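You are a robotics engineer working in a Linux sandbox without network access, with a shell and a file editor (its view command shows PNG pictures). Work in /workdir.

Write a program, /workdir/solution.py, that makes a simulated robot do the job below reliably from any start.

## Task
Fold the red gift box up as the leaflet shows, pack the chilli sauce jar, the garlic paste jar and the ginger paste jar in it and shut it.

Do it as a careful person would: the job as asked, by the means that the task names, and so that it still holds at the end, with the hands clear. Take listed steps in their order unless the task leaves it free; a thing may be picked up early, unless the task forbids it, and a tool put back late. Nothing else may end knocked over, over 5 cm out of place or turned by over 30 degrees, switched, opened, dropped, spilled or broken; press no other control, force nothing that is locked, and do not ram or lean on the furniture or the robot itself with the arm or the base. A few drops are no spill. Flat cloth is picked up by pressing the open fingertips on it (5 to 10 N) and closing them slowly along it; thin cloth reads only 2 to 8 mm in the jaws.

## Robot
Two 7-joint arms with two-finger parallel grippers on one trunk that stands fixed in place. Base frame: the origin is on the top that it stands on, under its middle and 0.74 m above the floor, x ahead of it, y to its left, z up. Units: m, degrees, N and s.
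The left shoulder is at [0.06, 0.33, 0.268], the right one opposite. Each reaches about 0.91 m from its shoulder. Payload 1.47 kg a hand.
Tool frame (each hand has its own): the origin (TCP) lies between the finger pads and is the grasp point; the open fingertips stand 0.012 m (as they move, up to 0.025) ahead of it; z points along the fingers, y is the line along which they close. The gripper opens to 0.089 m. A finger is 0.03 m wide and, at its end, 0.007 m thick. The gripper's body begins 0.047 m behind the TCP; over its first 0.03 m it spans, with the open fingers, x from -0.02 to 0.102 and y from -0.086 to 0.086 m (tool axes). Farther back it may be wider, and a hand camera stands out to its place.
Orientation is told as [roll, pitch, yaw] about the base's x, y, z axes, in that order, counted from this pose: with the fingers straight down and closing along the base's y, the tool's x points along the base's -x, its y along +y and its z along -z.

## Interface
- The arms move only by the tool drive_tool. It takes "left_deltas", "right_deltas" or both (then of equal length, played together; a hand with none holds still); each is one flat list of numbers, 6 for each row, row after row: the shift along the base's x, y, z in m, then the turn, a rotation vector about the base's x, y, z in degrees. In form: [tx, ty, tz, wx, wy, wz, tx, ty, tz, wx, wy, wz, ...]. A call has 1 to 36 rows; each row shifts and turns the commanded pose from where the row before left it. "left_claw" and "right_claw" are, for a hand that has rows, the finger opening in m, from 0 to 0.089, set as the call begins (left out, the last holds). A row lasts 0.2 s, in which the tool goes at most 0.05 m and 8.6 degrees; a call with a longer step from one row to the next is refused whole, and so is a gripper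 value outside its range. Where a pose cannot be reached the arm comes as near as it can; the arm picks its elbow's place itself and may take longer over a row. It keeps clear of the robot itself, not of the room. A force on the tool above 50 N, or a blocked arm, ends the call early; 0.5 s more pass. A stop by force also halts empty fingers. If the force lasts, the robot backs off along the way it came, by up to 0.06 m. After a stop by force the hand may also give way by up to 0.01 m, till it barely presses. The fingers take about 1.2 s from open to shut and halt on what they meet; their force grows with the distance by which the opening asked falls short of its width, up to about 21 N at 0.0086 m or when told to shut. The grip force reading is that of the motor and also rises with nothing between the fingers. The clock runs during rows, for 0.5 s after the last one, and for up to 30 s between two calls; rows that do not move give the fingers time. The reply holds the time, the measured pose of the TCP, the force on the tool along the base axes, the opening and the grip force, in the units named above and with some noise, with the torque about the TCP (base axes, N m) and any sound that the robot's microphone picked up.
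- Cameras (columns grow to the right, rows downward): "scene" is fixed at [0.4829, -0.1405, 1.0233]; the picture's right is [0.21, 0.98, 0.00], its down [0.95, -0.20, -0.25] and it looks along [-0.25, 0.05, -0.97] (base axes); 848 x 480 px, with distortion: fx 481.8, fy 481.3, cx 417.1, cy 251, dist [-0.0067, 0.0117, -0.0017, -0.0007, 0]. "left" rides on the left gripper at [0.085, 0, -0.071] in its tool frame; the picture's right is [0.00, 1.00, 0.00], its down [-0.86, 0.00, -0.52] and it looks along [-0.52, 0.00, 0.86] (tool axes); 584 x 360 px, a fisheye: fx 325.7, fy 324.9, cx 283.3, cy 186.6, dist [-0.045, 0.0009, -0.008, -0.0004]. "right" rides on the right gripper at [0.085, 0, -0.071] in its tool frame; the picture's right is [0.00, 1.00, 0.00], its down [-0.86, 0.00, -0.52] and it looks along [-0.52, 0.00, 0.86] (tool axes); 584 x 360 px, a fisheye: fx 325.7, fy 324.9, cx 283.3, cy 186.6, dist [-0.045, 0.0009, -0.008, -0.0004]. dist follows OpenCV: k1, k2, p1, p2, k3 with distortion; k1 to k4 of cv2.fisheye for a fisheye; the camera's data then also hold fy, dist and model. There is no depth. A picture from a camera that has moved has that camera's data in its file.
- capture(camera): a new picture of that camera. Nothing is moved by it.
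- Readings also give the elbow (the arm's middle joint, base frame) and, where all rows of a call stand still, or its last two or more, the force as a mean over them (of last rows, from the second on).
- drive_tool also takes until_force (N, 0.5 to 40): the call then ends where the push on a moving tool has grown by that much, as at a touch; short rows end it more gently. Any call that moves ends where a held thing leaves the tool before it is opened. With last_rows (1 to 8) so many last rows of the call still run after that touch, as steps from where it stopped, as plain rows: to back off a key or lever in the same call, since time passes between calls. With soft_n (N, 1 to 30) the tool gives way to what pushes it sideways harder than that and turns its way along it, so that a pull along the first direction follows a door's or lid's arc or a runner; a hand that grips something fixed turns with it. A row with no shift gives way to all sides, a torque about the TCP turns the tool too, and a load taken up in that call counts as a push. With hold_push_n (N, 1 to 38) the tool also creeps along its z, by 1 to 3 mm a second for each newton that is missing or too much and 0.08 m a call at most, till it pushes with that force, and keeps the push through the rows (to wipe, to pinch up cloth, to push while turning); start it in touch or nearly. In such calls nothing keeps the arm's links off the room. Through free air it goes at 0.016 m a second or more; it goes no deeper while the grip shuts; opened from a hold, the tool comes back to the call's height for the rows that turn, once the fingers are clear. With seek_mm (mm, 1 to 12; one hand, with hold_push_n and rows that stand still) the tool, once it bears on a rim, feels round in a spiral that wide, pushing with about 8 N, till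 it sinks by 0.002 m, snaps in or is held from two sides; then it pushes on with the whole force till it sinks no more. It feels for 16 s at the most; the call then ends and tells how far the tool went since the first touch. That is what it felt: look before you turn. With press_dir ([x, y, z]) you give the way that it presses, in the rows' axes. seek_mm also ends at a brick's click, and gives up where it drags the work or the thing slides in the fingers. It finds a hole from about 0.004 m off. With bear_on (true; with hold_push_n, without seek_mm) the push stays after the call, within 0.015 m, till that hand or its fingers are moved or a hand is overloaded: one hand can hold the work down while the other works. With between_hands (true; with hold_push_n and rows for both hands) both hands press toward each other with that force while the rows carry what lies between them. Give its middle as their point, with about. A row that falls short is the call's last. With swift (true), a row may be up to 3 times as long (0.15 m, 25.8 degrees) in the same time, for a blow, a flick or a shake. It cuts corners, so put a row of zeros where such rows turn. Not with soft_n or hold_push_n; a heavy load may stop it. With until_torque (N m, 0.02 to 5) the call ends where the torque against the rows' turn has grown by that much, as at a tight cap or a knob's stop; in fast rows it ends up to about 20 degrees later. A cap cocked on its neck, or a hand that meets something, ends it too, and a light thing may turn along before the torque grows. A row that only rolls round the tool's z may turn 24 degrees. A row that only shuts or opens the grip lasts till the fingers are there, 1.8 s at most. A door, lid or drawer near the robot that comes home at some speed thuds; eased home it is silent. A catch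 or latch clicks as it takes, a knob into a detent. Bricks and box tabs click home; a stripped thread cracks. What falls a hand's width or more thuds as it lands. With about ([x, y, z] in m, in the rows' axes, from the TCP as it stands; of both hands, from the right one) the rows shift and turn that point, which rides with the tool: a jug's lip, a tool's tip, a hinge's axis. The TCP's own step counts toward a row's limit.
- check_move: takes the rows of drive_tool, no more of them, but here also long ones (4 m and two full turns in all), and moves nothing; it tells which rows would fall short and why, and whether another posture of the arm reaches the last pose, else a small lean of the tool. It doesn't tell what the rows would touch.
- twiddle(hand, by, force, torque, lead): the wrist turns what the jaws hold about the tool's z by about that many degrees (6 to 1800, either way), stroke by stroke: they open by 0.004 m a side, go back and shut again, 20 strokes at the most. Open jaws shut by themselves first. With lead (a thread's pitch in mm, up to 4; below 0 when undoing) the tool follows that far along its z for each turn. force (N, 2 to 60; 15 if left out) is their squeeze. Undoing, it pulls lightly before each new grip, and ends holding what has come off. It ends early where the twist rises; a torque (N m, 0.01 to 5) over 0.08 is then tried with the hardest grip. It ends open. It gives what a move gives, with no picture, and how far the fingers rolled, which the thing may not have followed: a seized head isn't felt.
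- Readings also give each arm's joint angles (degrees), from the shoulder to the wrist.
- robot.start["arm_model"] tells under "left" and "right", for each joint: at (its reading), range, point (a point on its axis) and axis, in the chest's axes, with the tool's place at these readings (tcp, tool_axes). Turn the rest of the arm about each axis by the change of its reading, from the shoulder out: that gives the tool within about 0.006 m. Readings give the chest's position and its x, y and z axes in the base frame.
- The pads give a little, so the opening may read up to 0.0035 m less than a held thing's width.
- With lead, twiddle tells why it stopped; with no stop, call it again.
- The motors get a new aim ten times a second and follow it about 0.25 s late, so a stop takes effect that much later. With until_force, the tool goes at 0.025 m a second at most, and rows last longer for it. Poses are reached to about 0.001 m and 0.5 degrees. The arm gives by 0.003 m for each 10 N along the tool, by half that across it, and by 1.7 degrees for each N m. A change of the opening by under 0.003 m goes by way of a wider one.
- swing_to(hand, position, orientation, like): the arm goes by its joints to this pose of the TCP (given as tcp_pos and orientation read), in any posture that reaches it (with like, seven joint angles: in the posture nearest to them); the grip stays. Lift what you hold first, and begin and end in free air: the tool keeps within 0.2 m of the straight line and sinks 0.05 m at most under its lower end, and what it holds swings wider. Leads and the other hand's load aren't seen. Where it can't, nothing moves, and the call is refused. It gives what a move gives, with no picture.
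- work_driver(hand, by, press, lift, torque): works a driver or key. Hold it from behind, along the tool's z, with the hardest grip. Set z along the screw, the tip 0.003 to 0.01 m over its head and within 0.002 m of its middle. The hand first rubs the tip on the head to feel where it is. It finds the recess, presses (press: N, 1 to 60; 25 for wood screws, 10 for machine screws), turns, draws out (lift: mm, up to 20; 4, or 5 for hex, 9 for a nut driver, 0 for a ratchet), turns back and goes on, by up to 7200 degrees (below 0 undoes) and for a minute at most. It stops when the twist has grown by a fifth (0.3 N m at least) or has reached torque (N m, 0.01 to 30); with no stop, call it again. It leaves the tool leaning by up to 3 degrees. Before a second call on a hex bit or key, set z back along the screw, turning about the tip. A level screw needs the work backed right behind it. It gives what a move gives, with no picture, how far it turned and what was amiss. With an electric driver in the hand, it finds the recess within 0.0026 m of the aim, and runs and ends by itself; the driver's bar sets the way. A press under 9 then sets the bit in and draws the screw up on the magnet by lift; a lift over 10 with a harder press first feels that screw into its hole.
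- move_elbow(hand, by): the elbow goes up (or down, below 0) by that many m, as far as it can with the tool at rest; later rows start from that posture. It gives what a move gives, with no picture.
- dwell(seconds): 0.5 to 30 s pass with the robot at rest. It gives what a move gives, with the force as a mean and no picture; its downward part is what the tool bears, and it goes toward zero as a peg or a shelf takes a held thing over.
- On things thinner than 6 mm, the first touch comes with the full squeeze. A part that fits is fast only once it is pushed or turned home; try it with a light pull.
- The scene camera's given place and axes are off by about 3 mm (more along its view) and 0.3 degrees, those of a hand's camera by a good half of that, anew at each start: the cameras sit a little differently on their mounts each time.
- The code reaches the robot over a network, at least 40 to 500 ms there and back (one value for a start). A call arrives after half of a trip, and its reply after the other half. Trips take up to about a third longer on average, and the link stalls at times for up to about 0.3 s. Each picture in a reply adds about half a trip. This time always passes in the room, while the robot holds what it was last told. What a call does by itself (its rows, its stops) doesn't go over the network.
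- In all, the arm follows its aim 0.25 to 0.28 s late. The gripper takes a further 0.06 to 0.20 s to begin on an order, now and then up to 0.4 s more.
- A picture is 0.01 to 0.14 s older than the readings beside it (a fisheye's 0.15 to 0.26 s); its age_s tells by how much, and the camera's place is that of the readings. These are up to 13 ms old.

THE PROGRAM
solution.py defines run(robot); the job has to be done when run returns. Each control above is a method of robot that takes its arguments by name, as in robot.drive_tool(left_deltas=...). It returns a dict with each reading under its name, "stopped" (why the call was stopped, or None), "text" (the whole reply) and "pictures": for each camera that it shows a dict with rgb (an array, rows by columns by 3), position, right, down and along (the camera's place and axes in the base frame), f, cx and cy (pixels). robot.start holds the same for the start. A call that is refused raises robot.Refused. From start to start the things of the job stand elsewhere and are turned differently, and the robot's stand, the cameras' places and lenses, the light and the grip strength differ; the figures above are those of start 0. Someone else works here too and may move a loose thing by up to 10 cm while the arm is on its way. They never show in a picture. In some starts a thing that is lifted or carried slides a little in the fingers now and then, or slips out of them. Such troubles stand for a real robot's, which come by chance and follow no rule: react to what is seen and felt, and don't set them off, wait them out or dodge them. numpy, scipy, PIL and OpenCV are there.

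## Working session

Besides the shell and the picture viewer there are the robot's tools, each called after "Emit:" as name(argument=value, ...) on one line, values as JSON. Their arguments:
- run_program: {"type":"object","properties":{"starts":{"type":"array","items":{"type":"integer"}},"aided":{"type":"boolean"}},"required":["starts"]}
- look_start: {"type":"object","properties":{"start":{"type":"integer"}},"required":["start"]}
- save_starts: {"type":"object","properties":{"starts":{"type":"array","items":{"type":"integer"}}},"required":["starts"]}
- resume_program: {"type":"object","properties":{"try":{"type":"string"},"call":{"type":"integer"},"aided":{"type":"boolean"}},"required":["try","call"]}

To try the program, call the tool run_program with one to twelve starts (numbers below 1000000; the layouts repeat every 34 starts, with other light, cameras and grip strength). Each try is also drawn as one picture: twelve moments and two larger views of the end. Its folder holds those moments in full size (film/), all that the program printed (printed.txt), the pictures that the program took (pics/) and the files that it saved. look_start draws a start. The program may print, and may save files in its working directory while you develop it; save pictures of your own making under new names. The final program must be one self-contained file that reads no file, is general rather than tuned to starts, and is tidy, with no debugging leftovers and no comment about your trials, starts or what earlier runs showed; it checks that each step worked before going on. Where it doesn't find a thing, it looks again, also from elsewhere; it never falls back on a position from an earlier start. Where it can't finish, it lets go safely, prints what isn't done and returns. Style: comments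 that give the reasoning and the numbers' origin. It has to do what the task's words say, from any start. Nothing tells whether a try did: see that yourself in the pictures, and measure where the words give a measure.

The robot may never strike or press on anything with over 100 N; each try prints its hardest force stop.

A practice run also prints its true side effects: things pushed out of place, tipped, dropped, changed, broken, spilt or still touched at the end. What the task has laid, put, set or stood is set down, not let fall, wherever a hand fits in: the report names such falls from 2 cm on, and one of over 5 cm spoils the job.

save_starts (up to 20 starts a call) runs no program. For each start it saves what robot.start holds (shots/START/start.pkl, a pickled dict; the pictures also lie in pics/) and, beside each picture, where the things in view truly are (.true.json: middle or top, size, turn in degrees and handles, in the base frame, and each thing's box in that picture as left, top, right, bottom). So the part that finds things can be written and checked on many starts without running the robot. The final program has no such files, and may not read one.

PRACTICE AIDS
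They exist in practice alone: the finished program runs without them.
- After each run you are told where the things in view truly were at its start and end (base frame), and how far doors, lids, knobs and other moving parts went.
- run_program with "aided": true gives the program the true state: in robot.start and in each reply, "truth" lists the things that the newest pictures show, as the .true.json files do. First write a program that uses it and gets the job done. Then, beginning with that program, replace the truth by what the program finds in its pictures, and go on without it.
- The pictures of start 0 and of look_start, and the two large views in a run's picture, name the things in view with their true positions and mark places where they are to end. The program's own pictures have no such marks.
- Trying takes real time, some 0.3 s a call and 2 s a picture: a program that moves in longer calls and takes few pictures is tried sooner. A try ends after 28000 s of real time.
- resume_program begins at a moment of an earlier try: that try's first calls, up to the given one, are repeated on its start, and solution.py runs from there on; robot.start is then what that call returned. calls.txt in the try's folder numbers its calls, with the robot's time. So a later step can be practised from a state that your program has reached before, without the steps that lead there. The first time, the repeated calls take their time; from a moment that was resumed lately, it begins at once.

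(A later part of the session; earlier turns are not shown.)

```bash
cd /workdir && cat src/a_geometry.py src/b_arms.py
```

```text
"""Fold the red gift box up, pack the three jars in it and shut it.

The blank is a roll-end mailer. Folded card springs back to about 0.575 of the angle that it was
taken to, so whatever has to stay up by itself is first folded well past its place. The steps
follow the leaflet: front and back wall, ears, side walls rolled in till their tabs click; then
the jars; then tuck flap, wings and lid. After each step both hands stand back, and a model of the
card is fitted to the pictures to see where the box is and whether the step took.

Lengths are in mm, angles in degrees and forces in N; metres appear only in calls to the robot.
"""
import re
from itertools import product
from typing import NamedTuple

import cv2
import numpy as np
from scipy.spatial.transform import Rotation

UP = np.array([0.0, 0.0, 1.0])
SIGN = {"left": 1, "right": -1}
SHOULDER = {"left": np.array([60.0, 330.0]), "right": np.array([60.0, -330.0])}

# Places on the shut fingers, in tool axes: they end 24.3 ahead of the TCP, 29 wide and 13 thick.
TIP = np.array([0.0, 0.0, 24.3])
FAR_EDGE = np.array([-14.5, 0.0, 24.3])  # the edge away from the hand's camera
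NEAR_EDGE = np.array([14.5, 0.0, 24.3])
TCP = np.zeros(3)


class Trouble(Exception):
    """A step did not go as planned; the hands get clear and it is tried again."""


class Unfinished(Exception):
    """The job cannot go on."""


# ------------------------------------------------------------------------------------------------
# Geometry
# ------------------------------------------------------------------------------------------------

def sin(angle):
    return np.sin(np.radians(angle))


def cos(angle):
    return np.cos(np.radians(angle))


def tan(angle):
    return np.tan(np.radians(angle))


def wrap(angle):
    return (angle + 180) % 360 - 180


def vec(*parts):
    return np.array(parts, float)


def length(vectors):
    return np.linalg.norm(vectors, axis=-1)


def dot(a, b):
    return (a * b).sum(axis=-1)


def unit(vectors):
    return vectors / np.maximum(length(vectors), 1e-9)[..., None]


def heading(angle):
    return vec(cos(angle), sin(angle), 0)


def rotation(rotvec):
    return Rotation.from_rotvec(rotvec, degrees=True).as_matrix()


def between(first, last, count):
    """Even steps from first (left out) to last."""
    return np.linspace(first, last, count + 1)[1:]


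def tool_axes(top, camera):
    """Axes of a hand whose wrist lies towards `top` and whose camera lies towards `camera`."""
    z = -unit(top)
    x = unit(camera - z * (camera @ z))
    return np.column_stack([x, np.cross(z, x), z])


class Pose(NamedTuple):
    place: np.ndarray
    axes: np.ndarray

    def shifted(self, by):
        return Pose(self.place + by, self.axes)

    def drawn_back(self, by):
        return self.shifted(-by * self.axes[:, 2])

    def turned(self, rotvec, about):
        turn = rotation(rotvec)
        return Pose(about + turn @ (self.place - about), turn @ self.axes)

    def step_to(self, other):
        """Shift and rotation vector that lead to the other pose."""
        turn = Rotation.from_matrix(other.axes @ self.axes.T).as_rotvec(degrees=True)
        return np.r_[other.place - self.place, turn]


# ------------------------------------------------------------------------------------------------
# The box
# ------------------------------------------------------------------------------------------------
# Box axes: u along the long side, v towards the lid, z up, from the middle of the floor's underside.
# All sizes are measured on the flat blank. The card is 3 thick and hinges at mid-thickness.

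HALF_CARD = 1.5
WALL_HINGE, WALL = 56.5, 65.0  # front and back wall: v of the hinge, height
SIDE_HINGE, EAR_HINGE, WING_HINGE = 98.3, 95.0, 87.5  # u of the hinges
SIDE_END = 233.5  # u of the flat side flap's end
LID = 109.4  # from the lid's hinge to the tuck flap's


class Panel(NamedTuple):
    parent: str
    hinge: tuple  # a point (u, v) of the crease
    axis: tuple  # a positive turn about it folds the panel up and in
    outline: list


def blank_panels():
    """The blank's panels, parents first. Names ending in - and + lie towards -u and +u."""
    def mirrored(half):
        return half + [(-u, v) for u, v in reversed(half)]

    def strip(u0, v0, u1, v1):
        return [(u0, -v0), (u1, -v1), (u1, v1), (u0, v0)]

    panels = {
        "floor": Panel("", (0, 0), (0, 0), mirrored([(98.3, -56.5), (98.3, 56.5)])),
        "front": Panel("floor", (0, -56.5), (-1, 0), mirrored([(95, -121.5), (95, -56.5)])),
        "back": Panel("floor", (0, 56.5), (1, 0), mirrored([(95, 56.5), (95, 121.5)])),
        "lid": Panel("back", (0, 121.5), (1, 0), mirrored([(87.5, 121.5), (87.5, 231)])),
        "flap": Panel("lid", (0, 231), (1, 0), mirrored([(81, 231), (81, 270), (76, 282), (64, 289.5)])),
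    }
    ear = [(95, 60), (147.3, 60), (147.3, 103), (122, 117), (95, 119.4)]
    wing = [(87.5, 124), (95, 124), (119, 139.5), (142.5, 169), (142.5, 205), (87.5, 225.5)]
    for sign, end in ((-1, "-"), (1, "+")):
        for name, parent, hinge, outline in (
                ("front ear", "front", 95, [(u, -v) for u, v in ear]),
                ("back ear", "back", 95, ear),
                ("wing", "lid", 87.5, wing),
                ("outer", "floor", 98.3, strip(98.3, 57.5, 163.4, 57.5)),
                ("ridge", "outer" + end, 163.4, strip(163.4, 55, 170, 55)),
                ("inner", "ridge" + end, 170, strip(170, 54, 233.5, 51))):
            panels[name + end] = Panel(parent, (sign * hinge, 0), (0, -sign),
                                       [(sign * u, v) for u, v in outline])
    return panels


PANELS = blank_panels()


def panel_places(folds):
    """For each panel the turn and shift that take it from the flat blank to its folded place."""
    places = {"": (np.eye(3), np.zeros(3))}
    for name, panel in PANELS.items():
        fold = rotation(vec(*panel.axis, 0) * folds[name])
        hinge = vec(*panel.hinge, HALF_CARD)
        turn, shift = places[panel.parent]
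        places[name] = (turn @ fold, shift + turn @ (hinge - fold @ hinge))
    return places


class Box:
    """Where the box is and how far each crease is folded.

    Every step is written once, for a `worker` hand at -u and a `helper` hand at +u. With
    side = -1 the u axis is mirrored and the hands change parts.
    """

    def __init__(self, centre, yaw, folds=()):
        self.centre, self.yaw, self.side = vec(centre[0], centre[1], 0), yaw, 1
        self.folds = dict.fromkeys(PANELS, 0.0) | dict(folds)

    def face(self, side):
        """Choose the side to work on; returns (worker, helper)."""
        self.side = side
        return ("right", "left") if side > 0 else ("left", "right")

    def near(self, name):
        """The name of such a panel on the worker's side."""
        return name + ("-" if self.side > 0 else "+")

    @property
    def axes(self):
        return rotation(UP * self.yaw) * [self.side, 1, 1]

    def way(self, direction):
        return self.axes @ np.asarray(direction, float)

    def point(self, place):
        return self.centre + self.way(place)

    def lean(self, to_u, to_v, camera=-90):
        """Fingers down, the wrist leaning by these angles; camera towards 0 = +u, -90 = the front."""
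        return tool_axes(self.way([tan(to_u), tan(to_v), 1]), self.way(heading(camera)))

    def put(self, place, axes, part=TIP):
        """The pose that brings this part of the hand to this place of the box."""
        return Pose(self.point(place) - axes @ part, axes)

    def place_of(self, pose, part=TIP):
        return self.axes.T @ (pose.place + pose.axes @ part - self.centre)

    def is_at(self, centre, yaw):
        return length(self.centre[:2] - centre) < 22 and abs(wrap(self.yaw - yaw)) < 8

    def is_turned_round(self):
        return abs(wrap(self.yaw - 90)) > 75

    def stages_to(self, centre, yaw, count):
        """The box at even stages of a slide from here to there, both ends included."""
        return [Box(self.centre[:2] + t * (centre - self.centre[:2]), self.yaw + t * wrap(yaw - self.yaw), self.folds)
                for t in np.linspace(0, 1, count)]


def on_wall(end, angle, u, reach, gap=0.0):
    """A place `gap` outside the back (end = 1) or front (-1) wall's plane, `reach` from its hinge."""
    out = gap + HALF_CARD
    return vec(u, end * (WALL_HINGE + reach * cos(angle) + out * sin(angle)),
               HALF_CARD + reach * sin(angle) - out * cos(angle))


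def on_lid(tilt, u, reach, inside=0.0, back_wall=88.0):
    """A place `inside` the lid's mid-plane; the lid's tilt counts forward from upright."""
    return vec(u, WALL_HINGE + WALL * cos(back_wall) - reach * sin(tilt) - inside * cos(tilt),
               HALF_CARD + WALL * sin(back_wall) + reach * cos(tilt) - inside * sin(tilt))


def finger_depth(axes, normal):
    """How far the shut fingertips' nearest corner stands out from their middle along a normal."""
    return np.abs(axes.T @ normal) @ [14.5, 6.5, 0]


class Leaflet(NamedTuple):
    """A board on a stand, 420 wide and 297 long, which leans back by 27 towards `angle`.
    (x, y) is the left end of its foot."""
    x: float
    y: float
    angle: float

    @property
    def axes(self):
        """Along its foot to the left, up the board, and out of its face."""
        left, up = heading(self.angle + 90), heading(self.angle) * sin(27) + UP * cos(27)
        return np.column_stack([left, up, np.cross(up, left)])

    @property
    def grip(self):
        """On its left edge, so high up that the push goes through the middle of the stand."""
        left, up, _ = self.axes.T
        return Pose(vec(self.x, self.y, 0) + 210 * up - 10 * left, tool_axes(left * cos(10) + up * sin(10), up))


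# ------------------------------------------------------------------------------------------------
# The arms
# ------------------------------------------------------------------------------------------------

FINGERS_DOWN = np.diag([-1.0, 1.0, -1.0])  # the tool's axes at orientation [0, 0, 0]
MAX_ROWS = 36
# Joint angles with the hand over the table's front. The last joint is near its middle, and the left
# elbow is turned inward by the third one, since a wall may stand only 200 beside that shoulder.
POSTURE = {"left": [-8, -11, 30, 121, 13, 82, 27], "right": [22, -10, 2, 122, 9, 81, 31]}


def as_rows(steps):
    return [float(x) for step in steps for x in (*step[:3] / 1000, *step[3:])]


class Arms:
    """Moves by poses instead of by rows, and keeps the latest readings."""

    def __init__(self, robot):
        self.robot = robot
        self.reading = robot.start
        self.clicks = 0
        self.jaws = {hand: self.width(hand) for hand in SIGN}  # the openings last asked for
        # Rows count from the commanded pose, which under load is not the measured one.
        self.aim = {hand: self.pose(hand) for hand in SIGN}

    def note(self, reply):
        self.reading = reply
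        self.clicks += sum(line.count("click") for line in reply["text"].splitlines()
                           if line.startswith("heard"))

    def pose(self, hand):
        turn = Rotation.from_euler("xyz", self.reading[hand + "_orientation"], degrees=True)
        return Pose(1000 * np.array(self.reading[hand + "_tcp_pos"]), turn.as_matrix() @ FINGERS_DOWN)

    def joints(self, hand):
        return np.array(self.reading[hand + "_joint angles"])

    def force(self, hand):
        return np.array(self.reading.get(hand + "_mean force", self.reading[hand + "_wrist_force"]))

    def width(self, hand):
        return 1000 * self.reading[hand + "_width"]

    def go(self, hand, *poses, jaws=None, **options):
        """Move one hand through poses; see move()."""
        return self.move({hand: list(poses) or [self.aim[hand]]},
                         jaws={} if jaws is None else {hand: jaws}, **options)

    def move(self, paths, jaws=None, step=30, hold=0, touch=None, carrying=False):
        """Move the hands together through their poses, `step` mm a row at most.

        `hold` still rows follow, for the fingers or for a steady force reading. With `touch` the
        move ends where the push has grown by that much; returns whether it ran to its end.
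        """
        legs = max(map(len, paths.values()))
        paths = {hand: path + path[-1:] * (legs - len(path)) for hand, path in paths.items()}
        rows, leg_of_row = self.cut_into_rows(paths, step, hold)
        self.jaws.update(jaws or {})
        options = {hand + "_claw": float(width) / 1000 for hand, width in (jaws or {}).items()}
        if touch:
            options["until_force"] = touch
        for first in range(0, len(leg_of_row), MAX_ROWS):
            deltas = {hand + "_deltas": as_rows(rows[hand][first:first + MAX_ROWS]) for hand in paths}
            self.note(self.robot.drive_tool(**deltas, **options))
            stopped = self.reading["stopped"]
            short = next((line for line in self.reading["text"].splitlines() if "hand out of reach" in line), None)
            if not stopped and not short:
                continue
            row = re.search(r"row (\d+)", stopped or short)
            leg = leg_of_row[min(first + (int(row[1]) - 1 if row else 0), len(leg_of_row) - 1)]
            rest = {hand: path[leg:] for hand, path in paths.items()}
            if not stopped:
                self.aim.update({hand: self.pose(hand) for hand in paths})
                miss = max(length(self.aim[hand].place - path[-1].place) for hand, path in paths.items())
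                if miss < 8:
                    return True
                if "robot's body" in short and self.raise_elbow(short.split()[0]):
                    return self.move(rest, jaws, step, hold, touch, carrying)
                raise Trouble(f"a hand fell {miss:.0f} mm short")
            # A stop sets the aims of both hands to where they are, so a pin has to be put back.
            pins = {hand: [aim] for hand, aim in self.aim.items()
                    if hand not in paths and length(aim.place - self.pose(hand).place) > 3}
            self.aim = {hand: self.pose(hand) for hand in SIGN}
            if "held thing" in stopped and not carrying:
                if pins:
                    self.move(pins, step=2)
                # Card that brushes both fingers and leaves them counts as a held thing, too. The move
                # goes on, unless it was a hard push: that would be built up again on top of what is left.
                if any(length(self.force(hand)) > 15 for hand in paths):
                    return True
                return self.move(rest, jaws, step, hold, touch)
            if touch and "held thing" not in stopped:
                return False
            raise Trouble(stopped)
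        self.aim.update({hand: path[-1] for hand, path in paths.items()})
        return True

    def raise_elbow(self, hand):
        """A tightly folded arm with a low elbow meets its own base. Returns whether the elbow moved."""
        before = self.joints(hand)
        self.note(self.robot.move_elbow(hand=hand, by=0.03))
        return not self.reading["stopped"] and length(self.joints(hand) - before) > 4

    def move_both(self, pairs, **options):
        """Like move(), with a pose for either hand at each stage."""
        return self.move({hand: [pair[hand] for pair in pairs] for hand in SIGN}, **options)

    def cut_into_rows(self, paths, step, hold):
        rows, leg_of_row = {hand: [] for hand in paths}, []
        for leg in range(max(map(len, paths.values()))):
            steps = {hand: (path[leg - 1] if leg else self.aim[hand]).step_to(path[leg])
                     for hand, path in paths.items()}
            count = int(np.ceil(max(max(length(s[:3]) / step, length(s[3:]) / 7, 0.5)
                                    for s in steps.values()) - 1e-6))
            for hand in paths:
                rows[hand] += [steps[hand] / count] * count
            leg_of_row += [leg] * count
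        for hand in paths:
            rows[hand] += [np.zeros(6)] * hold
        return rows, leg_of_row + leg_of_row[-1:] * hold

    def settle(self, hands=SIGN, tolerance=2.5):
        """In free air, mend any offset that a stop or the arm's own error has left in the aims."""
        wanted = {hand: [self.aim[hand]] for hand in hands
                  if length(self.aim[hand].place - self.pose(hand).place) > tolerance}
        if wanted:
            self.aim.update({hand: self.pose(hand) for hand in wanted})
            self.move(wanted, hold=2)

    def swing(self, hand, pose):
        """Go by the joints, into the arm's usual posture."""
        orientation = Rotation.from_matrix(pose.axes @ FINGERS_DOWN).as_euler("xyz", degrees=True)
        self.note(self.robot.swing_to(hand=hand, position=(pose.place / 1000).tolist(),
                                      orientation=orientation.tolist(), like=POSTURE[hand]))
        self.aim[hand] = self.pose(hand) if self.reading["stopped"] else pose

    def skeleton(self, hand, angles):
        """A point on each joint's axis, the axes, and the tool's pose at these joint angles."""
        model = self.robot.start["arm_model"][hand]
        turn, shift, points, axes = np.eye(3), 1000 * vec(*self.reading["chest position"]), [], []
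        for point, axis, angle in zip(1000 * np.array(model["point"]), np.array(model["axis"]), angles - model["at"]):
            points.append(turn @ point + shift)
            axes.append(turn @ axis)
            turn = turn @ rotation(axis * angle)
            shift = points[-1] - turn @ point
        tool = Pose(turn @ (1000 * vec(*model["tcp"])) + shift, turn @ np.array(model["tool_axes"]).T)
        return np.array(points), np.array(axes), tool

    def elbows(self, hand, poses):
        """How far the elbow is bent, and how far to the left it reaches, all along a way. The robot
        takes the least joint motion for each small step, and so does this."""
        angles = self.joints(hand)
        for pose in poses:
            for share in (1 / 4, 1 / 3, 1 / 2, 1, 1):
                points, axes, tool = self.skeleton(hand, angles)
                # The forearm's end is a drum on the elbow's axis, 58 in radius and 130 out.
                yield angles[3], points[3, 1] + 130 * abs(axes[3, 1]) + 58 * length(axes[3, [0, 2]])
                slopes = np.hstack([np.radians(np.cross(axes, tool.place - points)), axes]).T
                angles = angles + np.linalg.lstsq(slopes, share * tool.step_to(pose), rcond=None)[0]

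    def can_follow(self, hand, poses, wall):
        """Whether the arm gets through these poses without meeting its limits, the robot or the wall.
        At the elbow's end, 181, the arm swings it far aside, and on the left that is the wall."""
        if hand == "left" and any(bend > 180 or left > wall - 8 for bend, left in self.elbows(hand, poses)):
            return False
        steps = [a.step_to(b) for a, b in zip([self.aim[hand]] + poses, poses)]
        try:
            verdict = self.robot.check_move(**{hand + "_deltas": as_rows(steps)})
        except self.robot.Refused:
            return False
        return "fall short" not in verdict["text"]

    def press(self, hand, wanted):
        """Build up a push on the card by small steps, till the force on the tool is `wanted`.

        Card slides on the table once the sideways force passes 0.4 of the downward one, so the
        sideways part is kept in proportion all the way. The arm gives by 0.1 to 0.5 mm for each
        newton, depending on its posture, so the gain adapts.
        """
        gain, missing = 0.17, 0.0
        for _ in range(18):
            force = self.force(hand)
            error = wanted - force
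            if length(error[:2]) < 0.15 * wanted[2] and -0.35 < error[2] / wanted[2] < 0.1:
                break
            if missing * error[2] < -20:
                gain = max(0.05, gain / 2)
            elif missing * error[2] > 0 and abs(missing - error[2]) < 4:
                gain = min(0.35, gain * 1.3)
            missing = error[2]
            error[:2] = wanted[:2] * min(1, force[2] / wanted[2]) - force[:2]
            error[2] = np.clip(error[2], -7, 7 if length(error[:2]) < 2 + 0.2 * force[2] else 1)
            self.go(hand, self.aim[hand].shifted(-gain * error * [0.6, 0.6, 1]), step=2, hold=2)
        if self.force(hand)[2] < 0.6 * wanted[2]:
            raise Trouble("the card could not be held down")

    def pinch(self, hand, least, most, what):
        self.go(hand, jaws=0, hold=6)
        if not least < self.width(hand) < most:
            raise Trouble(f"the {what} is not in the jaws")
```

```bash
cd /workdir && cat src/f_packing.py
```

```text
# ------------------------------------------------------------------------------------------------
# The jars
# ------------------------------------------------------------------------------------------------

GRIP_HEIGHT = 34  # of the TCP: the pads take the jar's upper two thirds
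HOVER = 82  # of the TCP for the last look: the fingertips are then just over the lid
CARRYING_HEIGHTS = (46, 95, 130)  # the lowest leaves 12 under the jar, so that a slip does no harm
OPEN_JAWS = 70
ROW_V = -9  # here the open hand just clears the upright lid
ROW_END = 56  # u of the outer jars; the lid's wings will come down at 86
PACKING_TILTS = (0, 10, -10)  # with more, the hand's camera would meet the box's walls
ALL_TILTS = (0, 10, -10, 15, 20, -20, 28, 35)  # with more, it would meet the table
# From the shoulder. The elbow is at its end at 206; any nearer takes room beside the arm.
NEAREST_WRIST = {"left": 215, "right": 185}
# (x, y), radius, height: the arms' bases and their flanges; the post, which leans back, its foot and its bracket.
ROBOT_COLUMNS = [(place, *size) for place in SHOULDER.values() for size in ((52, 350), (66, 14))]
ROBOT_COLUMNS += [(vec(-38, 0), 27, 900), (vec(-10, 0), 20, 220), (vec(-15, 0), 52, 130), (vec(30, 0), 30, 130)]
WORK_WIDTH = 330  # nearer to the middle than this, a jar is in the way of the blank or the hands
# Beside the work and in easy reach; x = 268 is the farthest at which a jar surely stands on the table.
SPARE_PLACES = ((268, 345), (200, 345), (255, 415), (268, 380), (205, 385), (195, 440), (268, 485), (215, 500))


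def hand_points(width):
    """Points all over a hand with this opening, in tool axes."""
    links = np.interp(width, [0, 89], [50, 86])
    blocks = [((-22, 22), (-52, 52), (-77, -47)), ((-37, 37), (-52, 52), (-160, -77)),
              ((-50, 50), (-50, 50), (-290, -160)), ((-55, -30), (-16, 16), (-120, -73)),
              ((75, 110), (-18, 18), (-98, -60)), ((-18, 18), (-links, links), (-55, -32))]
    blocks += [((-16, 16), (s * width / 2, s * (width / 2 + 13)), (-32, 22)) for s in (1, -1)]
    grids = [np.meshgrid(*[np.linspace(a, b, 2 + int(abs(b - a) / 22)) for a, b in block]) for block in blocks]
    return np.vstack([np.stack(grid, -1).reshape(-1, 3) for grid in grids])


OPEN_HAND, SHUT_HAND = hand_points(OPEN_JAWS), hand_points(0)


def gap_to_cylinder(points, centre, radius, height):
    return np.maximum(length(points[:, :2] - centre) - radius, points[:, 2] - height)


def gap_to_block(points, low, high):
    return np.maximum(low - points, points - high).max(axis=1)


class Packing(Bench):
    """Finds the jars, sets them out of the blank's way, and later puts them in the box."""

    def __init__(self, robot):
        super().__init__(robot)
        self.jars = []  # (x, y) of those outside the box
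        self.packed = []  # (u, v) of those in it
        self.failed_grips = []
        self.jars_stay = False
        self.left_wall, self.right_end = 530.0, -440.0

    def note_jars(self, places):
        """Sort what the cameras found; the table reaches at least as far as the jars stand."""
        put_in, self.jars, self.packed = self.packed, [], []
        for place in places:
            u, v, _ = self.box.axes.T @ (vec(*place, 0) - self.box.centre)
            if self.latched and abs(u) < 75 and abs(v) < 40:
                self.packed.append(vec(u * self.box.side, v))
            else:
                self.jars.append(place)
                self.right_end = min(self.right_end, place[1])
        # A jar that was put in and is not seen now may well be hidden; its slot is not free.
        unseen = [jar for jar in put_in if all(length(jar - other) > 30 for other in self.packed)]
        self.packed += unseen[:3 - len(places)]

    def find_jars(self, thoroughly=False):
        def enough(views):
            return not thoroughly and len(self.eyes.find_jars(views)) == 3

        self.watch()
        views = self.views if enough(self.views) else self.look_around([across, outward], enough)
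        self.note_jars(self.eyes.find_jars(views))

    # --- planning --------------------------------------------------------------------------------

    def clearance(self, stances, jars, carrying=False, shape=OPEN_HAND):
        """The least gap between the hand and what stands about."""
        points = [pose.place + shape @ pose.axes.T for pose in (s.pose for s in stances)]
        if carrying:
            points += [vec(s.x, s.y, s.z - GRIP_HEIGHT) + [JAR_RADIUS * heading(a) for a in range(0, 360, 45)]
                       for s in stances]
        points = np.vstack(points)
        # The leaflet leans back from a line at least 80 behind the robot's middle, and behind any jar.
        leaflet = np.where(abs(points[:, 1]) < 380, -80, -150)
        for x, y in self.jars:
            leaflet = np.where(abs(points[:, 1] - y) < 130, np.minimum(leaflet, x - JAR_RADIUS - 10), leaflet)
        gaps = [self.left_wall - 8 - points[:, 1], points[:, 0] - np.maximum(leaflet - points[:, 2] / 3, -200)]
        gaps += [gap_to_cylinder(points, centre, radius, height) for centre, radius, height in ROBOT_COLUMNS]
        gaps += [gap_to_cylinder(points, jar, JAR_RADIUS, JAR_HEIGHT) for jar in jars]
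        if self.leaflet:
            local = (points - vec(self.leaflet.x, self.leaflet.y, 0)) @ self.leaflet.axes
            gaps.append(gap_to_block(local, vec(-420, -20, -200), vec(0, 297, 0)))
        if self.latched:
            local = (points - self.box.centre) @ self.box.axes
            gaps += [gap_to_block(local, vec(-100, -62, 0), vec(100, 62, 69)),
                     gap_to_block(local, vec(-145, 58, 0), vec(145, 88, 240))]
        return min(gap.min() for gap in gaps)

    def grips(self, hand, place, jars, tilts):
        """Stances on a jar at this place, the easiest first."""
        rated = []
        for tilt in tilts:
            for azimuth in range(0, 360, 15):
                stance = Stance(*place, GRIP_HEIGHT, azimuth, tilt)
                radius, _, _, twist, _ = stance.polar(hand)
                if not NEAREST_WRIST[hand] < radius < 620 or abs(twist) > 160:  # the last joint ends at 175
                    continue
                gap = self.clearance([stance], jars)
                if gap > 5:
                    failures = sum(length(vec(*stance) - other) < 25 for other in self.failed_grips)
                    rated.append((abs(tilt) / 10 + (twist / 70) ** 2 + max(0, 235 - radius) / 15
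                                  + max(0, 30 - gap) / 8 + 3 * failures, stance))
        return [stance for _, stance in sorted(rated)]

    def free_way(self, hand, first, last, jars, heights, carrying=False):
        """From one stance to another at the lowest of these heights that is free, or None."""
        for z, tight in product(heights, (False, True)):
            way = [first.at(max(z, first.z))]
            way += orbit(hand, way[0], last.at(max(z, last.z)), tight) + [last]
            fine = [Stance(*s) for a, b in zip(way, way[1:-1])
                    for s in between(a._replace(azimuth=b.azimuth + wrap(a.azimuth - b.azimuth)), b, 3)]
            if self.clearance(fine, jars, carrying) > 3:
                return way
        return None

    def plan(self, jar, tilts, ways_on):
        """The hand, its way to the jar and its way on with it. ways_on(hand, grip, other jars)
        yields the latter to choose from."""
        def can_follow(way):
            return self.arms.can_follow(hand, [stance.pose for stance in way], self.left_wall)

        others = [other for other in self.jars if other is not jar]
        for hand in sorted(SIGN, key=lambda hand: -SIGN[hand] * jar[1]):
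            for grip in self.grips(hand, jar, others, tilts)[:30]:
                way_to = self.free_way(hand, aside(hand), grip.at(HOVER), self.jars, (130, 200, 275))
                if not way_to or not can_follow(way_to + [grip]):
                    continue
                for way_on in ways_on(hand, grip, others):
                    if way_on and can_follow(way_to + [grip] + way_on + [way_on[-1].at(135)]):
                        return hand, way_to, way_on
        return None

    def in_the_way(self, place):
        """Whether the blank would sweep over this place on its way to the middle, or be worked there."""
        box = self.box
        if self.latched:
            return False
        outline = np.vstack([edge_points(panel.outline, 20)[0] for panel in PANELS.values()])
        stages = box.stages_to(*HALF_TURNED, 10) if box.is_turned_round() else [box]
        stages += stages[-1].stages_to(*LIFTING_PLACE, 10)
        for stage in stages + stages[-1].stages_to((BACK_WALL_X, 40), 90, 4):
            if length(stage.centre[:2] + outline @ stage.axes[:2, :2].T - place).min() < JAR_RADIUS + 14:
                return True
        return abs(place[1]) < WORK_WIDTH

    def ways_to_a_spare_place(self, hand, grip, others):
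        for x, y in SPARE_PLACES:
            place = vec(x, y * SIGN[hand])
            if (place[1] < self.right_end or self.in_the_way(place)
                    or any(length(place - other) < 66 for other in others)
                    or not self.grips(hand, place, others, PACKING_TILTS)):
                continue
            for last in self.grips(hand, place, others, [grip.tilt])[:2]:
                yield self.free_way(hand, grip, last, others, CARRYING_HEIGHTS, carrying=True)

    def ways_into_the_box(self, hand, grip, others):
        """Low along the table, up beside the box and in over its side wall; the camera points inward."""
        box, sign = self.box, SIGN[hand]
        box.face(1)

        def stance(u, v, z):
            return Stance(*box.point((u, v, z)), box.yaw + 90 + 90 * sign, grip.tilt)

        beside = stance(190 * sign, -40, GRIP_HEIGHT + 12)
        way = self.free_way(hand, grip, beside, others, CARRYING_HEIGHTS, carrying=True)
        for u in self.free_slots(sign) if way else ():
            yield way[:-1] + [beside.at(118), stance(u, ROW_V - 12, 118), stance(u, ROW_V, 85),
                              stance(u, ROW_V, GRIP_HEIGHT + 3)]

    def free_slots(self, sign):
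        """The row's ends are filled first; the last jar goes where it has the most room."""
        def room(u):
            return min((length(vec(u, ROW_V) - other) for other in self.packed), default=np.inf)

        slots = [sign * ROW_END, -sign * ROW_END] if len(self.packed) < 2 else [max(range(-60, 61), key=room)]
        return [u for u in slots if room(u) > 2 * JAR_RADIUS + 1]

    # --- doing -----------------------------------------------------------------------------------

    def move_jar(self, jar, tilts, ways_on):
        """Returns False if there is no way to do it."""
        arms = self.arms
        for hand in SIGN:
            arms.swing(hand, aside(hand).pose)
        plan = self.plan(jar, tilts, ways_on)
        if not plan:
            return False
        hand, way_to, way_on = plan
        try:
            arms.go(hand, *[s.pose for s in way_to], jaws=OPEN_JAWS, hold=2)
            arms.settle([hand], 1.5)
            grip = self.take_jar(hand, way_to[-1])
        except Trouble:
            self.failed_grips.append(way_to[-1].at(GRIP_HEIGHT))
            arms.go(hand, jaws=OPEN_JAWS, hold=3)
            arms.go(hand, *[s.pose for s in way_to[self.nearest(hand, way_to)::-1]])
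            raise
        try:
            arms.go(hand, *[s.pose for s in way_on[:-1]], step=25, hold=2, carrying=True)
            arms.settle([hand], 1.5)
            self.set_jar_down(hand, way_on[-1])
        except Trouble:
            self.abandon_jar(hand, [grip] + way_on[:-1])
            raise
        u, v, _ = self.box.place_of(arms.pose(hand), TCP)
        if ways_on == self.ways_into_the_box:
            self.packed.append(vec(u, v))
        self.leave_jar(hand, way_on[-1])
        return True

    def nearest(self, hand, way):
        """How far along its way the hand has come."""
        return int(np.argmin([length(s.pose.place - self.arms.pose(hand).place) for s in way]))

    def take_jar(self, hand, hover):
        """Look once more from just above, as the jar may have been moved meanwhile."""
        places = self.eyes.find_jars(self.eyes.look([hand]), near=vec(hover.x, hover.y))
        if not places or length(places[0] - (hover.x, hover.y)) > 14:
            raise Trouble("the jar is no longer where it was")
        grip = Stance(*places[0], GRIP_HEIGHT, hover.azimuth, hover.tilt)
        if not self.arms.go(hand, grip.at(HOVER - 8).pose, grip.pose, step=5, touch=6):
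            raise Trouble("a finger landed on the jar")
        self.arms.pinch(hand, 2 * JAR_RADIUS - 4, 2 * JAR_RADIUS + 3, "jar")
        return grip

    def set_jar_down(self, hand, stance):
        """Go down till the jar stands; it may have slid down in the fingers."""
        arms = self.arms
        if arms.width(hand) < 2 * JAR_RADIUS - 6:
            raise Trouble("the jar has slipped out")
        if arms.go(hand, stance.at(stance.z + 5).pose, step=5, touch=4, carrying=True):
            arms.go(hand, stance.at(stance.z - 1.5).pose, step=1.5, touch=2.5, carrying=True)
        if arms.pose(hand).place[2] > stance.z + 26:
            raise Trouble("the jar has met something on its way down")

    def leave_jar(self, hand, stance):
        arms = self.arms
        arms.go(hand, jaws=56, hold=4)
        arms.go(hand, stance.at(135).pose, step=20)
        way = self.free_way(hand, stance.at(135), watching(hand), [], (135, 200, 275))
        arms.go(hand, *[s.pose for s in way or [stance._replace(x=stance.x + 50, z=170), watching(hand)]])

    def abandon_jar(self, hand, way):
        """If the jar is still held, go back the way the hand came and stand it where it was."""
        arms = self.arms
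        nearest = self.nearest(hand, way)
        if arms.width(hand) < 2 * JAR_RADIUS - 6:
            arms.go(hand, arms.aim[hand].shifted(UP * max(0, 135 - arms.aim[hand].place[2])), step=20)
            self.leave_jar(hand, way[nearest])
            return
        arms.go(hand, *[s.pose for s in way[max(nearest - 1, 0):0:-1]], step=25)
        self.set_jar_down(hand, way[0])
        self.leave_jar(hand, way[0])

    def awkward_jars(self):
        """Those in the way, and those that an upright hand cannot take; the outermost first."""
        def awkward(jar):
            others = [other for other in self.jars if other is not jar]
            hand = "left" if jar[1] > 0 else "right"
            return self.in_the_way(jar) or not self.grips(hand, jar, others, PACKING_TILTS)

        return sorted(filter(awkward, self.jars), key=lambda jar: -jar[0])

    def set_a_jar_aside(self):
        jars = self.awkward_jars()
        if any(self.move_jar(jar, ALL_TILTS, self.ways_to_a_spare_place) for jar in jars):
            return
        if any(self.in_the_way(jar) and jar[0] > 0 for jar in jars):
            raise Trouble("no way was found to set a jar aside")
        self.jars_stay = True  # there is more room for it once the blank is folded

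    def pack_a_jar(self):
        jars = sorted(self.jars, key=lambda jar: -jar[0])
        for tilts, ways_on in ((PACKING_TILTS, self.ways_into_the_box), (ALL_TILTS, self.ways_to_a_spare_place)):
            for jar in jars:
                if self.move_jar(jar, tilts, ways_on):
                    return
        raise Trouble("no way was found to pack a jar")
```

```bash
cd /workdir && sed -n 1,330p src/e_folding.py
```

```text
# ------------------------------------------------------------------------------------------------
# Folding
# ------------------------------------------------------------------------------------------------
# The box is worked on at x = 245 to 280, where both arms are at ease and its middle stays over a
# table that ends 300 ahead of the robot. Its lid points at the robot: yaw 90.

HALF_TURNED = (320, 0), -10  # on the way round, for a blank whose lid points away from the robot
LIFTING_PLACE = (268, 0), 90
BACK_WALL_X = 345  # far enough out that the flat lid is clear of the robot's post
OVERFOLD_X = 282
FRONT_UP = 48  # from this angle on, open jaws get round the front wall from above
EAR_IN = 70  # from this angle on, the rising side wall pushes an ear the rest of its way
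# A side flap's three creases (outer wall, ridge, inner wall): held up, latched, and sprung back from there.
FLAT, UPRIGHT, LATCHED, CURLED = (0, 0, 0), (91, 0, 0), (90, 81, 99), (44, 41, 58)


def ear_place(side):
    """The worker's side is turned forward, so that its hand can lean out behind the back ear."""
    return (265, 30 * side), 90 + 25 * side


def side_place(side):
    return (248, 20 * side), 90 + 12 * side


class Folding(Bench):
    """The leaflet's steps. Each begins and ends with both hands clear of the box."""

    @property
    def packing_place(self):
        """At the lid's wings the hands reach 400 ahead; behind a leaflet's stand, at 656, is the wall."""
        return (232 if self.leaflet else 255, 0), 90

    def pin(self, hand, u, v, axes, force, z=3.0, held=False):
        """Hold the flat card down with shut fingers."""
        z += finger_depth(axes, UP)
        self.arms.go(hand, self.box.put((u, v, z + 9), axes), jaws=0, hold=2)
        if not held:
            self.check_box_is_still_there()
        self.arms.go(hand, self.box.put((u, v, z - 2), axes), step=3, hold=2)
        self.arms.press(hand, self.box.way(force))

    def unpin(self, hand, height):
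        """Ease the push off first, so that the card is not flicked away."""
        pose = Pose(self.arms.pose(hand).place, self.arms.aim[hand].axes)
        self.arms.go(hand, pose.shifted(4 * UP), pose.drawn_back(height))

    def pin_floor(self, hand):
        # Leaning forward keeps the wrist off the raised lid.
        box, axes = self.box, self.box.lean(5, -15)
        self.arms.go(hand, box.put((62, -30, 130), axes), box.put((62, 0, 90), axes), jaws=0)
        self.pin(hand, 62, 20, axes, (0, 0, 22), z=7)

    def take_hold(self, hand, above, grip, what, thickness, jaws=44):
        """Come down over an upright wall with open jaws and shut them on it."""
        self.arms.go(hand, *above, jaws=jaws, hold=2)
        self.check_box_is_still_there()
        if not self.arms.go(hand, grip, step=15, touch=10):
            raise Trouble(f"a finger landed on the {what}")
        self.arms.pinch(hand, thickness - 2, thickness + 4, what)

    def slide_box(self, hand, centre, yaw):
        """The hand that holds the box slides it over the table."""
        box, pose = self.box, self.arms.aim[hand]
        shift, turn = vec(*centre, 0) - box.centre, wrap(yaw - box.yaw)
        count = int(max(2, abs(turn) / 4))
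        self.arms.go(hand, *[pose.turned(UP * turn * t, box.centre).shifted(shift * t)
                             for t in between(0, 1, count)], step=12, hold=1)
        box.centre, box.yaw = vec(*centre, 0), yaw

    # --- front and back wall ---------------------------------------------------------------------

    def raise_front_wall(self):
        """No finger gets under the flat card, so the wall is first lifted by friction on its cut edge."""
        box, arms = self.box, self.arms
        worker, helper = box.face(1)
        pinning = box.lean(8, 5, camera=180)
        arms.move({worker: [box.put((-90, -160, 120), box.lean(0, 0))],
                   helper: [box.put((12, 28, 70), pinning)]}, jaws={worker: 0, helper: 0})
        # The pin leans against the push to come, and stands in line with it.
        self.pin(helper, 12, 28, pinning, (0, 6, 30))
        if box.folds["front"] < 13:
            self.lift_front_edge(worker, max(box.folds["front"], 0))

        def finger(v, z, lean):
            return box.put((-35, v, z), box.lean(0, -lean), FAR_EDGE)

        # On from below to 105 degrees, from where the wall springs back to 56 and can be gripped.
        arms.go(worker, finger(-140, 50, 8), finger(-135, 6, 8), step=15)
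        arms.go(worker, finger(-121, 6, 8), finger(-112, 19, 10), finger(-98, 33, 12), finger(-75, 45, 12),
                finger(-41, 48, 22), step=7, hold=2)
        arms.go(worker, finger(-115, 60, 12), step=15)
        self.unpin(helper, 90)
        box.folds["front"] = 56

    def lift_front_edge(self, hand, start):
        # The crease needs up to 4.5 N at the edge; at a friction of 0.5, a push of 13 N carries that.
        box, arms, push = self.box, self.arms, 13.0

        def outward(angle):
            return vec(0, -cos(angle), sin(angle))

        def finger(angle, squeeze, z):
            # At u = 17 the finger is beside the wall's thumb notch.
            place = vec(17, -WALL_HINGE, z - WALL * sin(start)) + (WALL - squeeze) * outward(angle)
            return box.put(place, box.lean(0, 0), FAR_EDGE)

        def height():
            return box.place_of(arms.pose(hand), FAR_EDGE)[2]

        squeeze = -9.0
        arms.go(hand, finger(start, squeeze, 25))
        arms.go(hand, finger(start, squeeze, 2), step=10, hold=2)
        z, felt = np.clip(2 - height(), -2, 2), 0.0
        for _ in range(16):
            squeeze += min(4 if squeeze < -3 else 2.5, max(0.8, (push - felt) / 3))
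            arms.go(hand, finger(start, squeeze, z), hold=2)
            force = box.axes.T @ arms.force(hand)
            felt = -force[1] - 0.5 * max(force[2], 0)  # less what may be friction on the table
            if felt > push - 1.5 and height() < 1.3:
                break
            # The fingertip rises as it is loaded, and would ride over the 3 mm edge.
            if height() > 0.6:
                z -= 0.7 * height()
            elif force[2] > 2.5:
                z += 0.2 * force[2]
        for angle in start + vec(11, 22, 33, 42):
            arms.go(hand, *[finger(angle - 11 + a, squeeze, z) for a in between(0, 11, 3)], hold=2)
            felt = arms.force(hand) @ box.way(outward(angle))
            if felt < 3:
                if angle < 40:
                    raise Trouble("the finger slipped off the front wall's edge")
                break
            squeeze += 0.3 * (push - felt)
        arms.go(hand, finger(angle, -22, z), step=10)

    def front_wall_grip(self, wall, floor=0.0, above=0.0):
        """Fingertips 25 up the front wall, which stands at `wall` while the floor is lifted."""
        wall += max(0, floor - 40) / 4
        hinge = vec(-45, WALL_HINGE * (1 - 2 * cos(floor)), HALF_CARD + 2 * WALL_HINGE * sin(floor))
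        return self.box.put(hinge + (25 + above) * vec(0, -cos(wall), sin(wall)),
                            self.box.lean(0, wall - 90, camera=0))

    def raise_back_wall(self):
        """The back wall's crease is broken the other way round: it is pinned and the floor lifted."""
        box, arms = self.box, self.arms
        if box.folds["front"] < FRONT_UP:
            self.raise_front_wall()
            self.watch(["front"])
        # The right hand is the worker: behind the lid an elbow swings far out, and the left has no room.
        worker, helper = box.face(1)
        wall = 68  # between the sprung wall's angle and upright
        arms.go(helper, Stance(360, 275, 240, -60, 0).pose, jaws=0)
        self.take_hold(worker, [self.front_wall_grip(wall, above=90), self.front_wall_grip(wall, above=55)],
                       self.front_wall_grip(wall), "front wall", 3)
        self.slide_box(worker, (BACK_WALL_X, 40), 90)
        pinning = box.lean(0, 17, camera=180)
        arms.go(helper, box.put((20, 106, 60), pinning))
        self.pin(helper, 20, 106, pinning, (0, 0, 18), held=True)
        arms.go(worker, *[self.front_wall_grip(wall, floor) for floor in between(0, 88, 15)], step=12, hold=2)
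        arms.go(worker, *[self.front_wall_grip(wall, floor) for floor in between(88, 46, 7)], step=12, hold=2)
        self.unpin(helper, 40)
        arms.go(helper, Pose(vec(300, 250, 220), box.lean(0, 0)))
        box.folds["back"] = 46
        arms.go(worker, *[self.front_wall_grip(wall, floor) for floor in between(46, 0, 6)], step=12)
        self.slide_box(worker, (OVERFOLD_X, 40), 90)
        # The leaning lid nearly tips the blank over backwards, so it is pinned before it is let go.
        self.pin_side_flap(helper, held=True)
        arms.go(worker, jaws=40, hold=3)
        arms.go(worker, self.front_wall_grip(wall, above=70))
        self.push_back_wall_over(worker)
        self.unpin(helper, 110)

    def pin_side_flap(self, hand, held=False):
        axes = self.box.lean(5, -5)
        self.arms.go(hand, self.box.put((208, 30, 60), axes), jaws=0)
        self.pin(hand, 208, 30, axes, (0, 0, 25), held=held)

    def overfold_back_wall(self):
        worker, helper = self.box.face(1)
        self.pin_side_flap(helper)
        self.push_back_wall_over(worker)
        self.unpin(helper, 110)

    def push_back_wall_over(self, hand):
        """Push on the lid's wing while the wall is steep, then slide down onto the wall itself."""
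        box, arms, axes = self.box, self.arms, self.box.lean(-4, 0)

        def behind_wing(angle, by=(0, 0, 0)):
            """The wing's own crease is half as strong as the wall's, so the finger works near it as soon
            as the arm has room to lean the hand out past the tuck flap."""
            stages = [55, 85, 115, 140]
            u, lean = np.interp(angle, stages, [-132, -107, -101, -110]), np.interp(angle, stages, [4, 25, 24, 4])
            # While the wing leans back, the finger's side bears on its upper edge.
            place = (on_wall(1, angle, u, 141) if angle > 90 else
                     on_wall(1, angle, u, 156) - UP * np.interp(angle, [35, 50, 90], [22, 18, 15]))
            return box.put(place + by, box.lean(-lean, 0), NEAR_EDGE)

        def on_back(angle, gap):
            return box.put(on_wall(1, angle, -40, 54, gap), box.lean(0, 5, camera=0))

        arms.go(hand, box.put((-150, -40, 200), axes), box.put((-215, 60, 200), axes),
                box.put((-190, 170, 190), axes), jaws=0)
        arms.go(hand, behind_wing(35, by=(0, 12, 67)), behind_wing(35, by=(0, 12, 0)), step=15)
        arms.go(hand, *map(behind_wing, np.linspace(35, 140, 22)), step=15, hold=2)
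        way_in = [box.put(on_wall(1, 139, -80, 125, 6), box.lean(0, 0, camera=-45)),
                  box.put(on_wall(1, 138, -50, 90, 4), box.lean(0, 5, camera=0))]
        arms.go(hand, *way_in, on_back(137, 3), step=10, hold=2)
        self.crush(hand, lambda angle: on_back(angle, 2), TIP, height=30, push=32)
        # The finger goes back with the wall, which would otherwise flick the blank about.
        arms.go(hand, on_back(150, 3), *reversed(way_in), behind_wing(138, by=(0, 2, 2)), step=10)
        arms.go(hand, *map(behind_wing, np.linspace(130, 70, 7)),
                box.put(on_wall(1, 70, -185, 141), axes, NEAR_EDGE), box.put((-190, -100, 170), axes), step=15)
        box.folds.update({"back": 80, "back ear-": -10, "back ear+": -10})

    def crush(self, hand, pose_at, part, height, push):
        """Past 134 degrees a wall's ears bear on the side flaps. Go on to 150, told by the fingertip's
        height, or to this push: the wall then stays at about 80, and the ears are not bent far back."""
        angle = 146
        for _ in range(8):
            self.arms.go(hand, pose_at(angle), step=3, hold=2)
            too_high = self.box.place_of(self.arms.pose(hand), part)[2] - height
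            if too_high < 0.8 or length(self.arms.force(hand)) > push:
                return
            angle += np.clip(2 * too_high, 2, 9)

    def overfold_front_wall(self):
        box, arms = self.box, self.arms
        worker, helper = box.face(1)
        axes = box.lean(-8, -15)

        def on_front(angle):
            return box.put(on_wall(-1, angle, -62, 54), axes, FAR_EDGE)

        self.pin_floor(helper)
        arms.go(worker, box.put((-62, -140, 120), axes), box.put((-62, -140, 12), axes), jaws=0)
        arms.go(worker, box.put((-62, -108, 20), axes, FAR_EDGE), box.put((-62, -78, 42), axes, FAR_EDGE),
                *map(on_front, (100, 115, 130)), step=12, hold=2)
        self.crush(worker, on_front, FAR_EDGE, height=29, push=19)
        arms.go(worker, *map(on_front, (150, 130, 110, 90, 70)), box.put((-62, -120, 100), axes), step=12)
        self.unpin(helper, 110)
        box.folds.update({"front": 80, "front ear-": -10, "front ear+": -10})

    # --- ears ------------------------------------------------------------------------------------

    def move_by_front_wall(self, centre, yaw):
        box, arms = self.box, self.arms
        hand, _ = box.face(1)
        via = box.put((-120, -90, 130), box.lean(0, -5, camera=-45))
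        self.take_hold(hand, [via, self.front_wall_grip(86, above=70)], self.front_wall_grip(86), "front wall", 3)
        self.slide_box(hand, centre, yaw)
        arms.go(hand, jaws=40, hold=3)
        arms.go(hand, self.front_wall_grip(86, above=80), box.put((-130, -90, 140), box.lean(0, -5)))

    def fold_ears(self, side):
        """Sweep the ears of one side flat against their walls, so that they stay at 90."""
        box = self.box
        if not box.is_at(*ear_place(side)):
            self.move_by_front_wall(*ear_place(side))
            self.watch()
        worker, helper = box.face(side)
        self.pin_floor(helper)
        # The back ear goes first, as the finger's way to it leads past the front ear's place.
        for end, name in ((1, box.near("back ear")), (-1, box.near("front ear"))):
            if box.folds[name] < EAR_IN:
                self.sweep_ear(worker, end)
                box.folds[name] = 92
        if worker == "right":
            self.set_back_wall_upright(worker)
        self.unpin(helper, 110)

    def ear_pose(self, end, angle):
        """A fingertip on the ear's outer face, leaning so that the hand clears walls and lid."""
        box = self.box
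        if end > 0:
            axes = box.lean(-np.interp(angle, [45, 120, 165], [42, 22, 12]),
                            -np.interp(angle, [30, 90, 130, 165], [0, 14, 18, 22]))
        else:
            axes = box.lean(-np.interp(angle, [0, 70, 110, 165], [10, 22, 22, 12]),
                            -np.interp(angle, [0, 60, 120], [12, 6, 0]))
        along, normal = vec(-cos(angle), -end * sin(angle), 0), vec(-sin(angle), end * cos(angle), 0)
        reach = np.interp(angle, [20, 70, 120, 160], [43, 37, 35, 49])
        return box.put(vec(-EAR_HINGE, end * WALL_HINGE, 14) + reach * along
                       + (HALF_CARD + finger_depth(axes, box.way(normal))) * normal, axes)

    def sweep_ear(self, hand, end):
        box, arms = self.box, self.arms
        start = self.ear_pose(end, 0).shifted(box.way((0, 33 * end, 0)))
        if end > 0:
            arms.go(hand, box.put((-200, -10, 100), start.axes), box.put((-200, 100, 70), start.axes), jaws=0)
            arms.go(hand, start.shifted(box.way((-30, 0, 20))), start, step=15)
        else:
            arms.go(hand, start.shifted(75 * UP), jaws=0)
            arms.go(hand, start, step=15)
        arms.go(hand, *[self.ear_pose(end, angle) for angle in np.linspace(0, 173, 14)], step=12, hold=2)
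        arms.go(hand, *[self.ear_pose(end, angle) for angle in between(173, 80, 6)], step=12)
        arms.go(hand, arms.aim[hand].shifted(box.way((-45, 0, 70))))

    def set_back_wall_upright(self, hand):
        """Under 84 degrees the back ear's top corner stands proud and jams the ridge over it."""
        box, arms, axes = self.box, self.arms, self.box.lean(-4, 0)

        def behind_wing(angle, u):
            return box.put(on_wall(1, angle, u, 141), axes, NEAR_EDGE)

        arms.go(hand, box.put((-190, 0, 170), axes), behind_wing(65, -190), behind_wing(65, -125), jaws=0)
        arms.go(hand, behind_wing(80, -125), behind_wing(98, -125), step=10, hold=2)
        arms.go(hand, behind_wing(76, -125), step=10)
        arms.go(hand, behind_wing(72, -190), box.put((-230, 0, 150), axes))
        box.folds["back"] = 84

    # --- side walls ------------------------------------------------------------------------------

    def hold_side_wall(self, hand, v, z):
        """Pinch the finished side wall at +u, three layers of card; leaning forward, off the lid."""
        def grip(above):
            return self.box.put((95, v - above / 2, z + above), self.box.lean(0, -35))

        self.take_hold(hand, [grip(120), grip(92 - z)], grip(0), "side wall", 9, jaws=32)

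    def let_go_of_wall(self, hand):
        self.arms.go(hand, jaws=min(89, self.arms.width(hand) + 24), hold=4)
        self.arms.go(hand, self.arms.aim[hand].drawn_back(85))

    def side_flap(self, state):
        return dict(zip(map(self.box.near, ("outer", "ridge", "inner")), state))

    def tell_side_flap(self, views, states):
        """Which of these states the pictures show the worker's side flap in."""
        box = self.box
```

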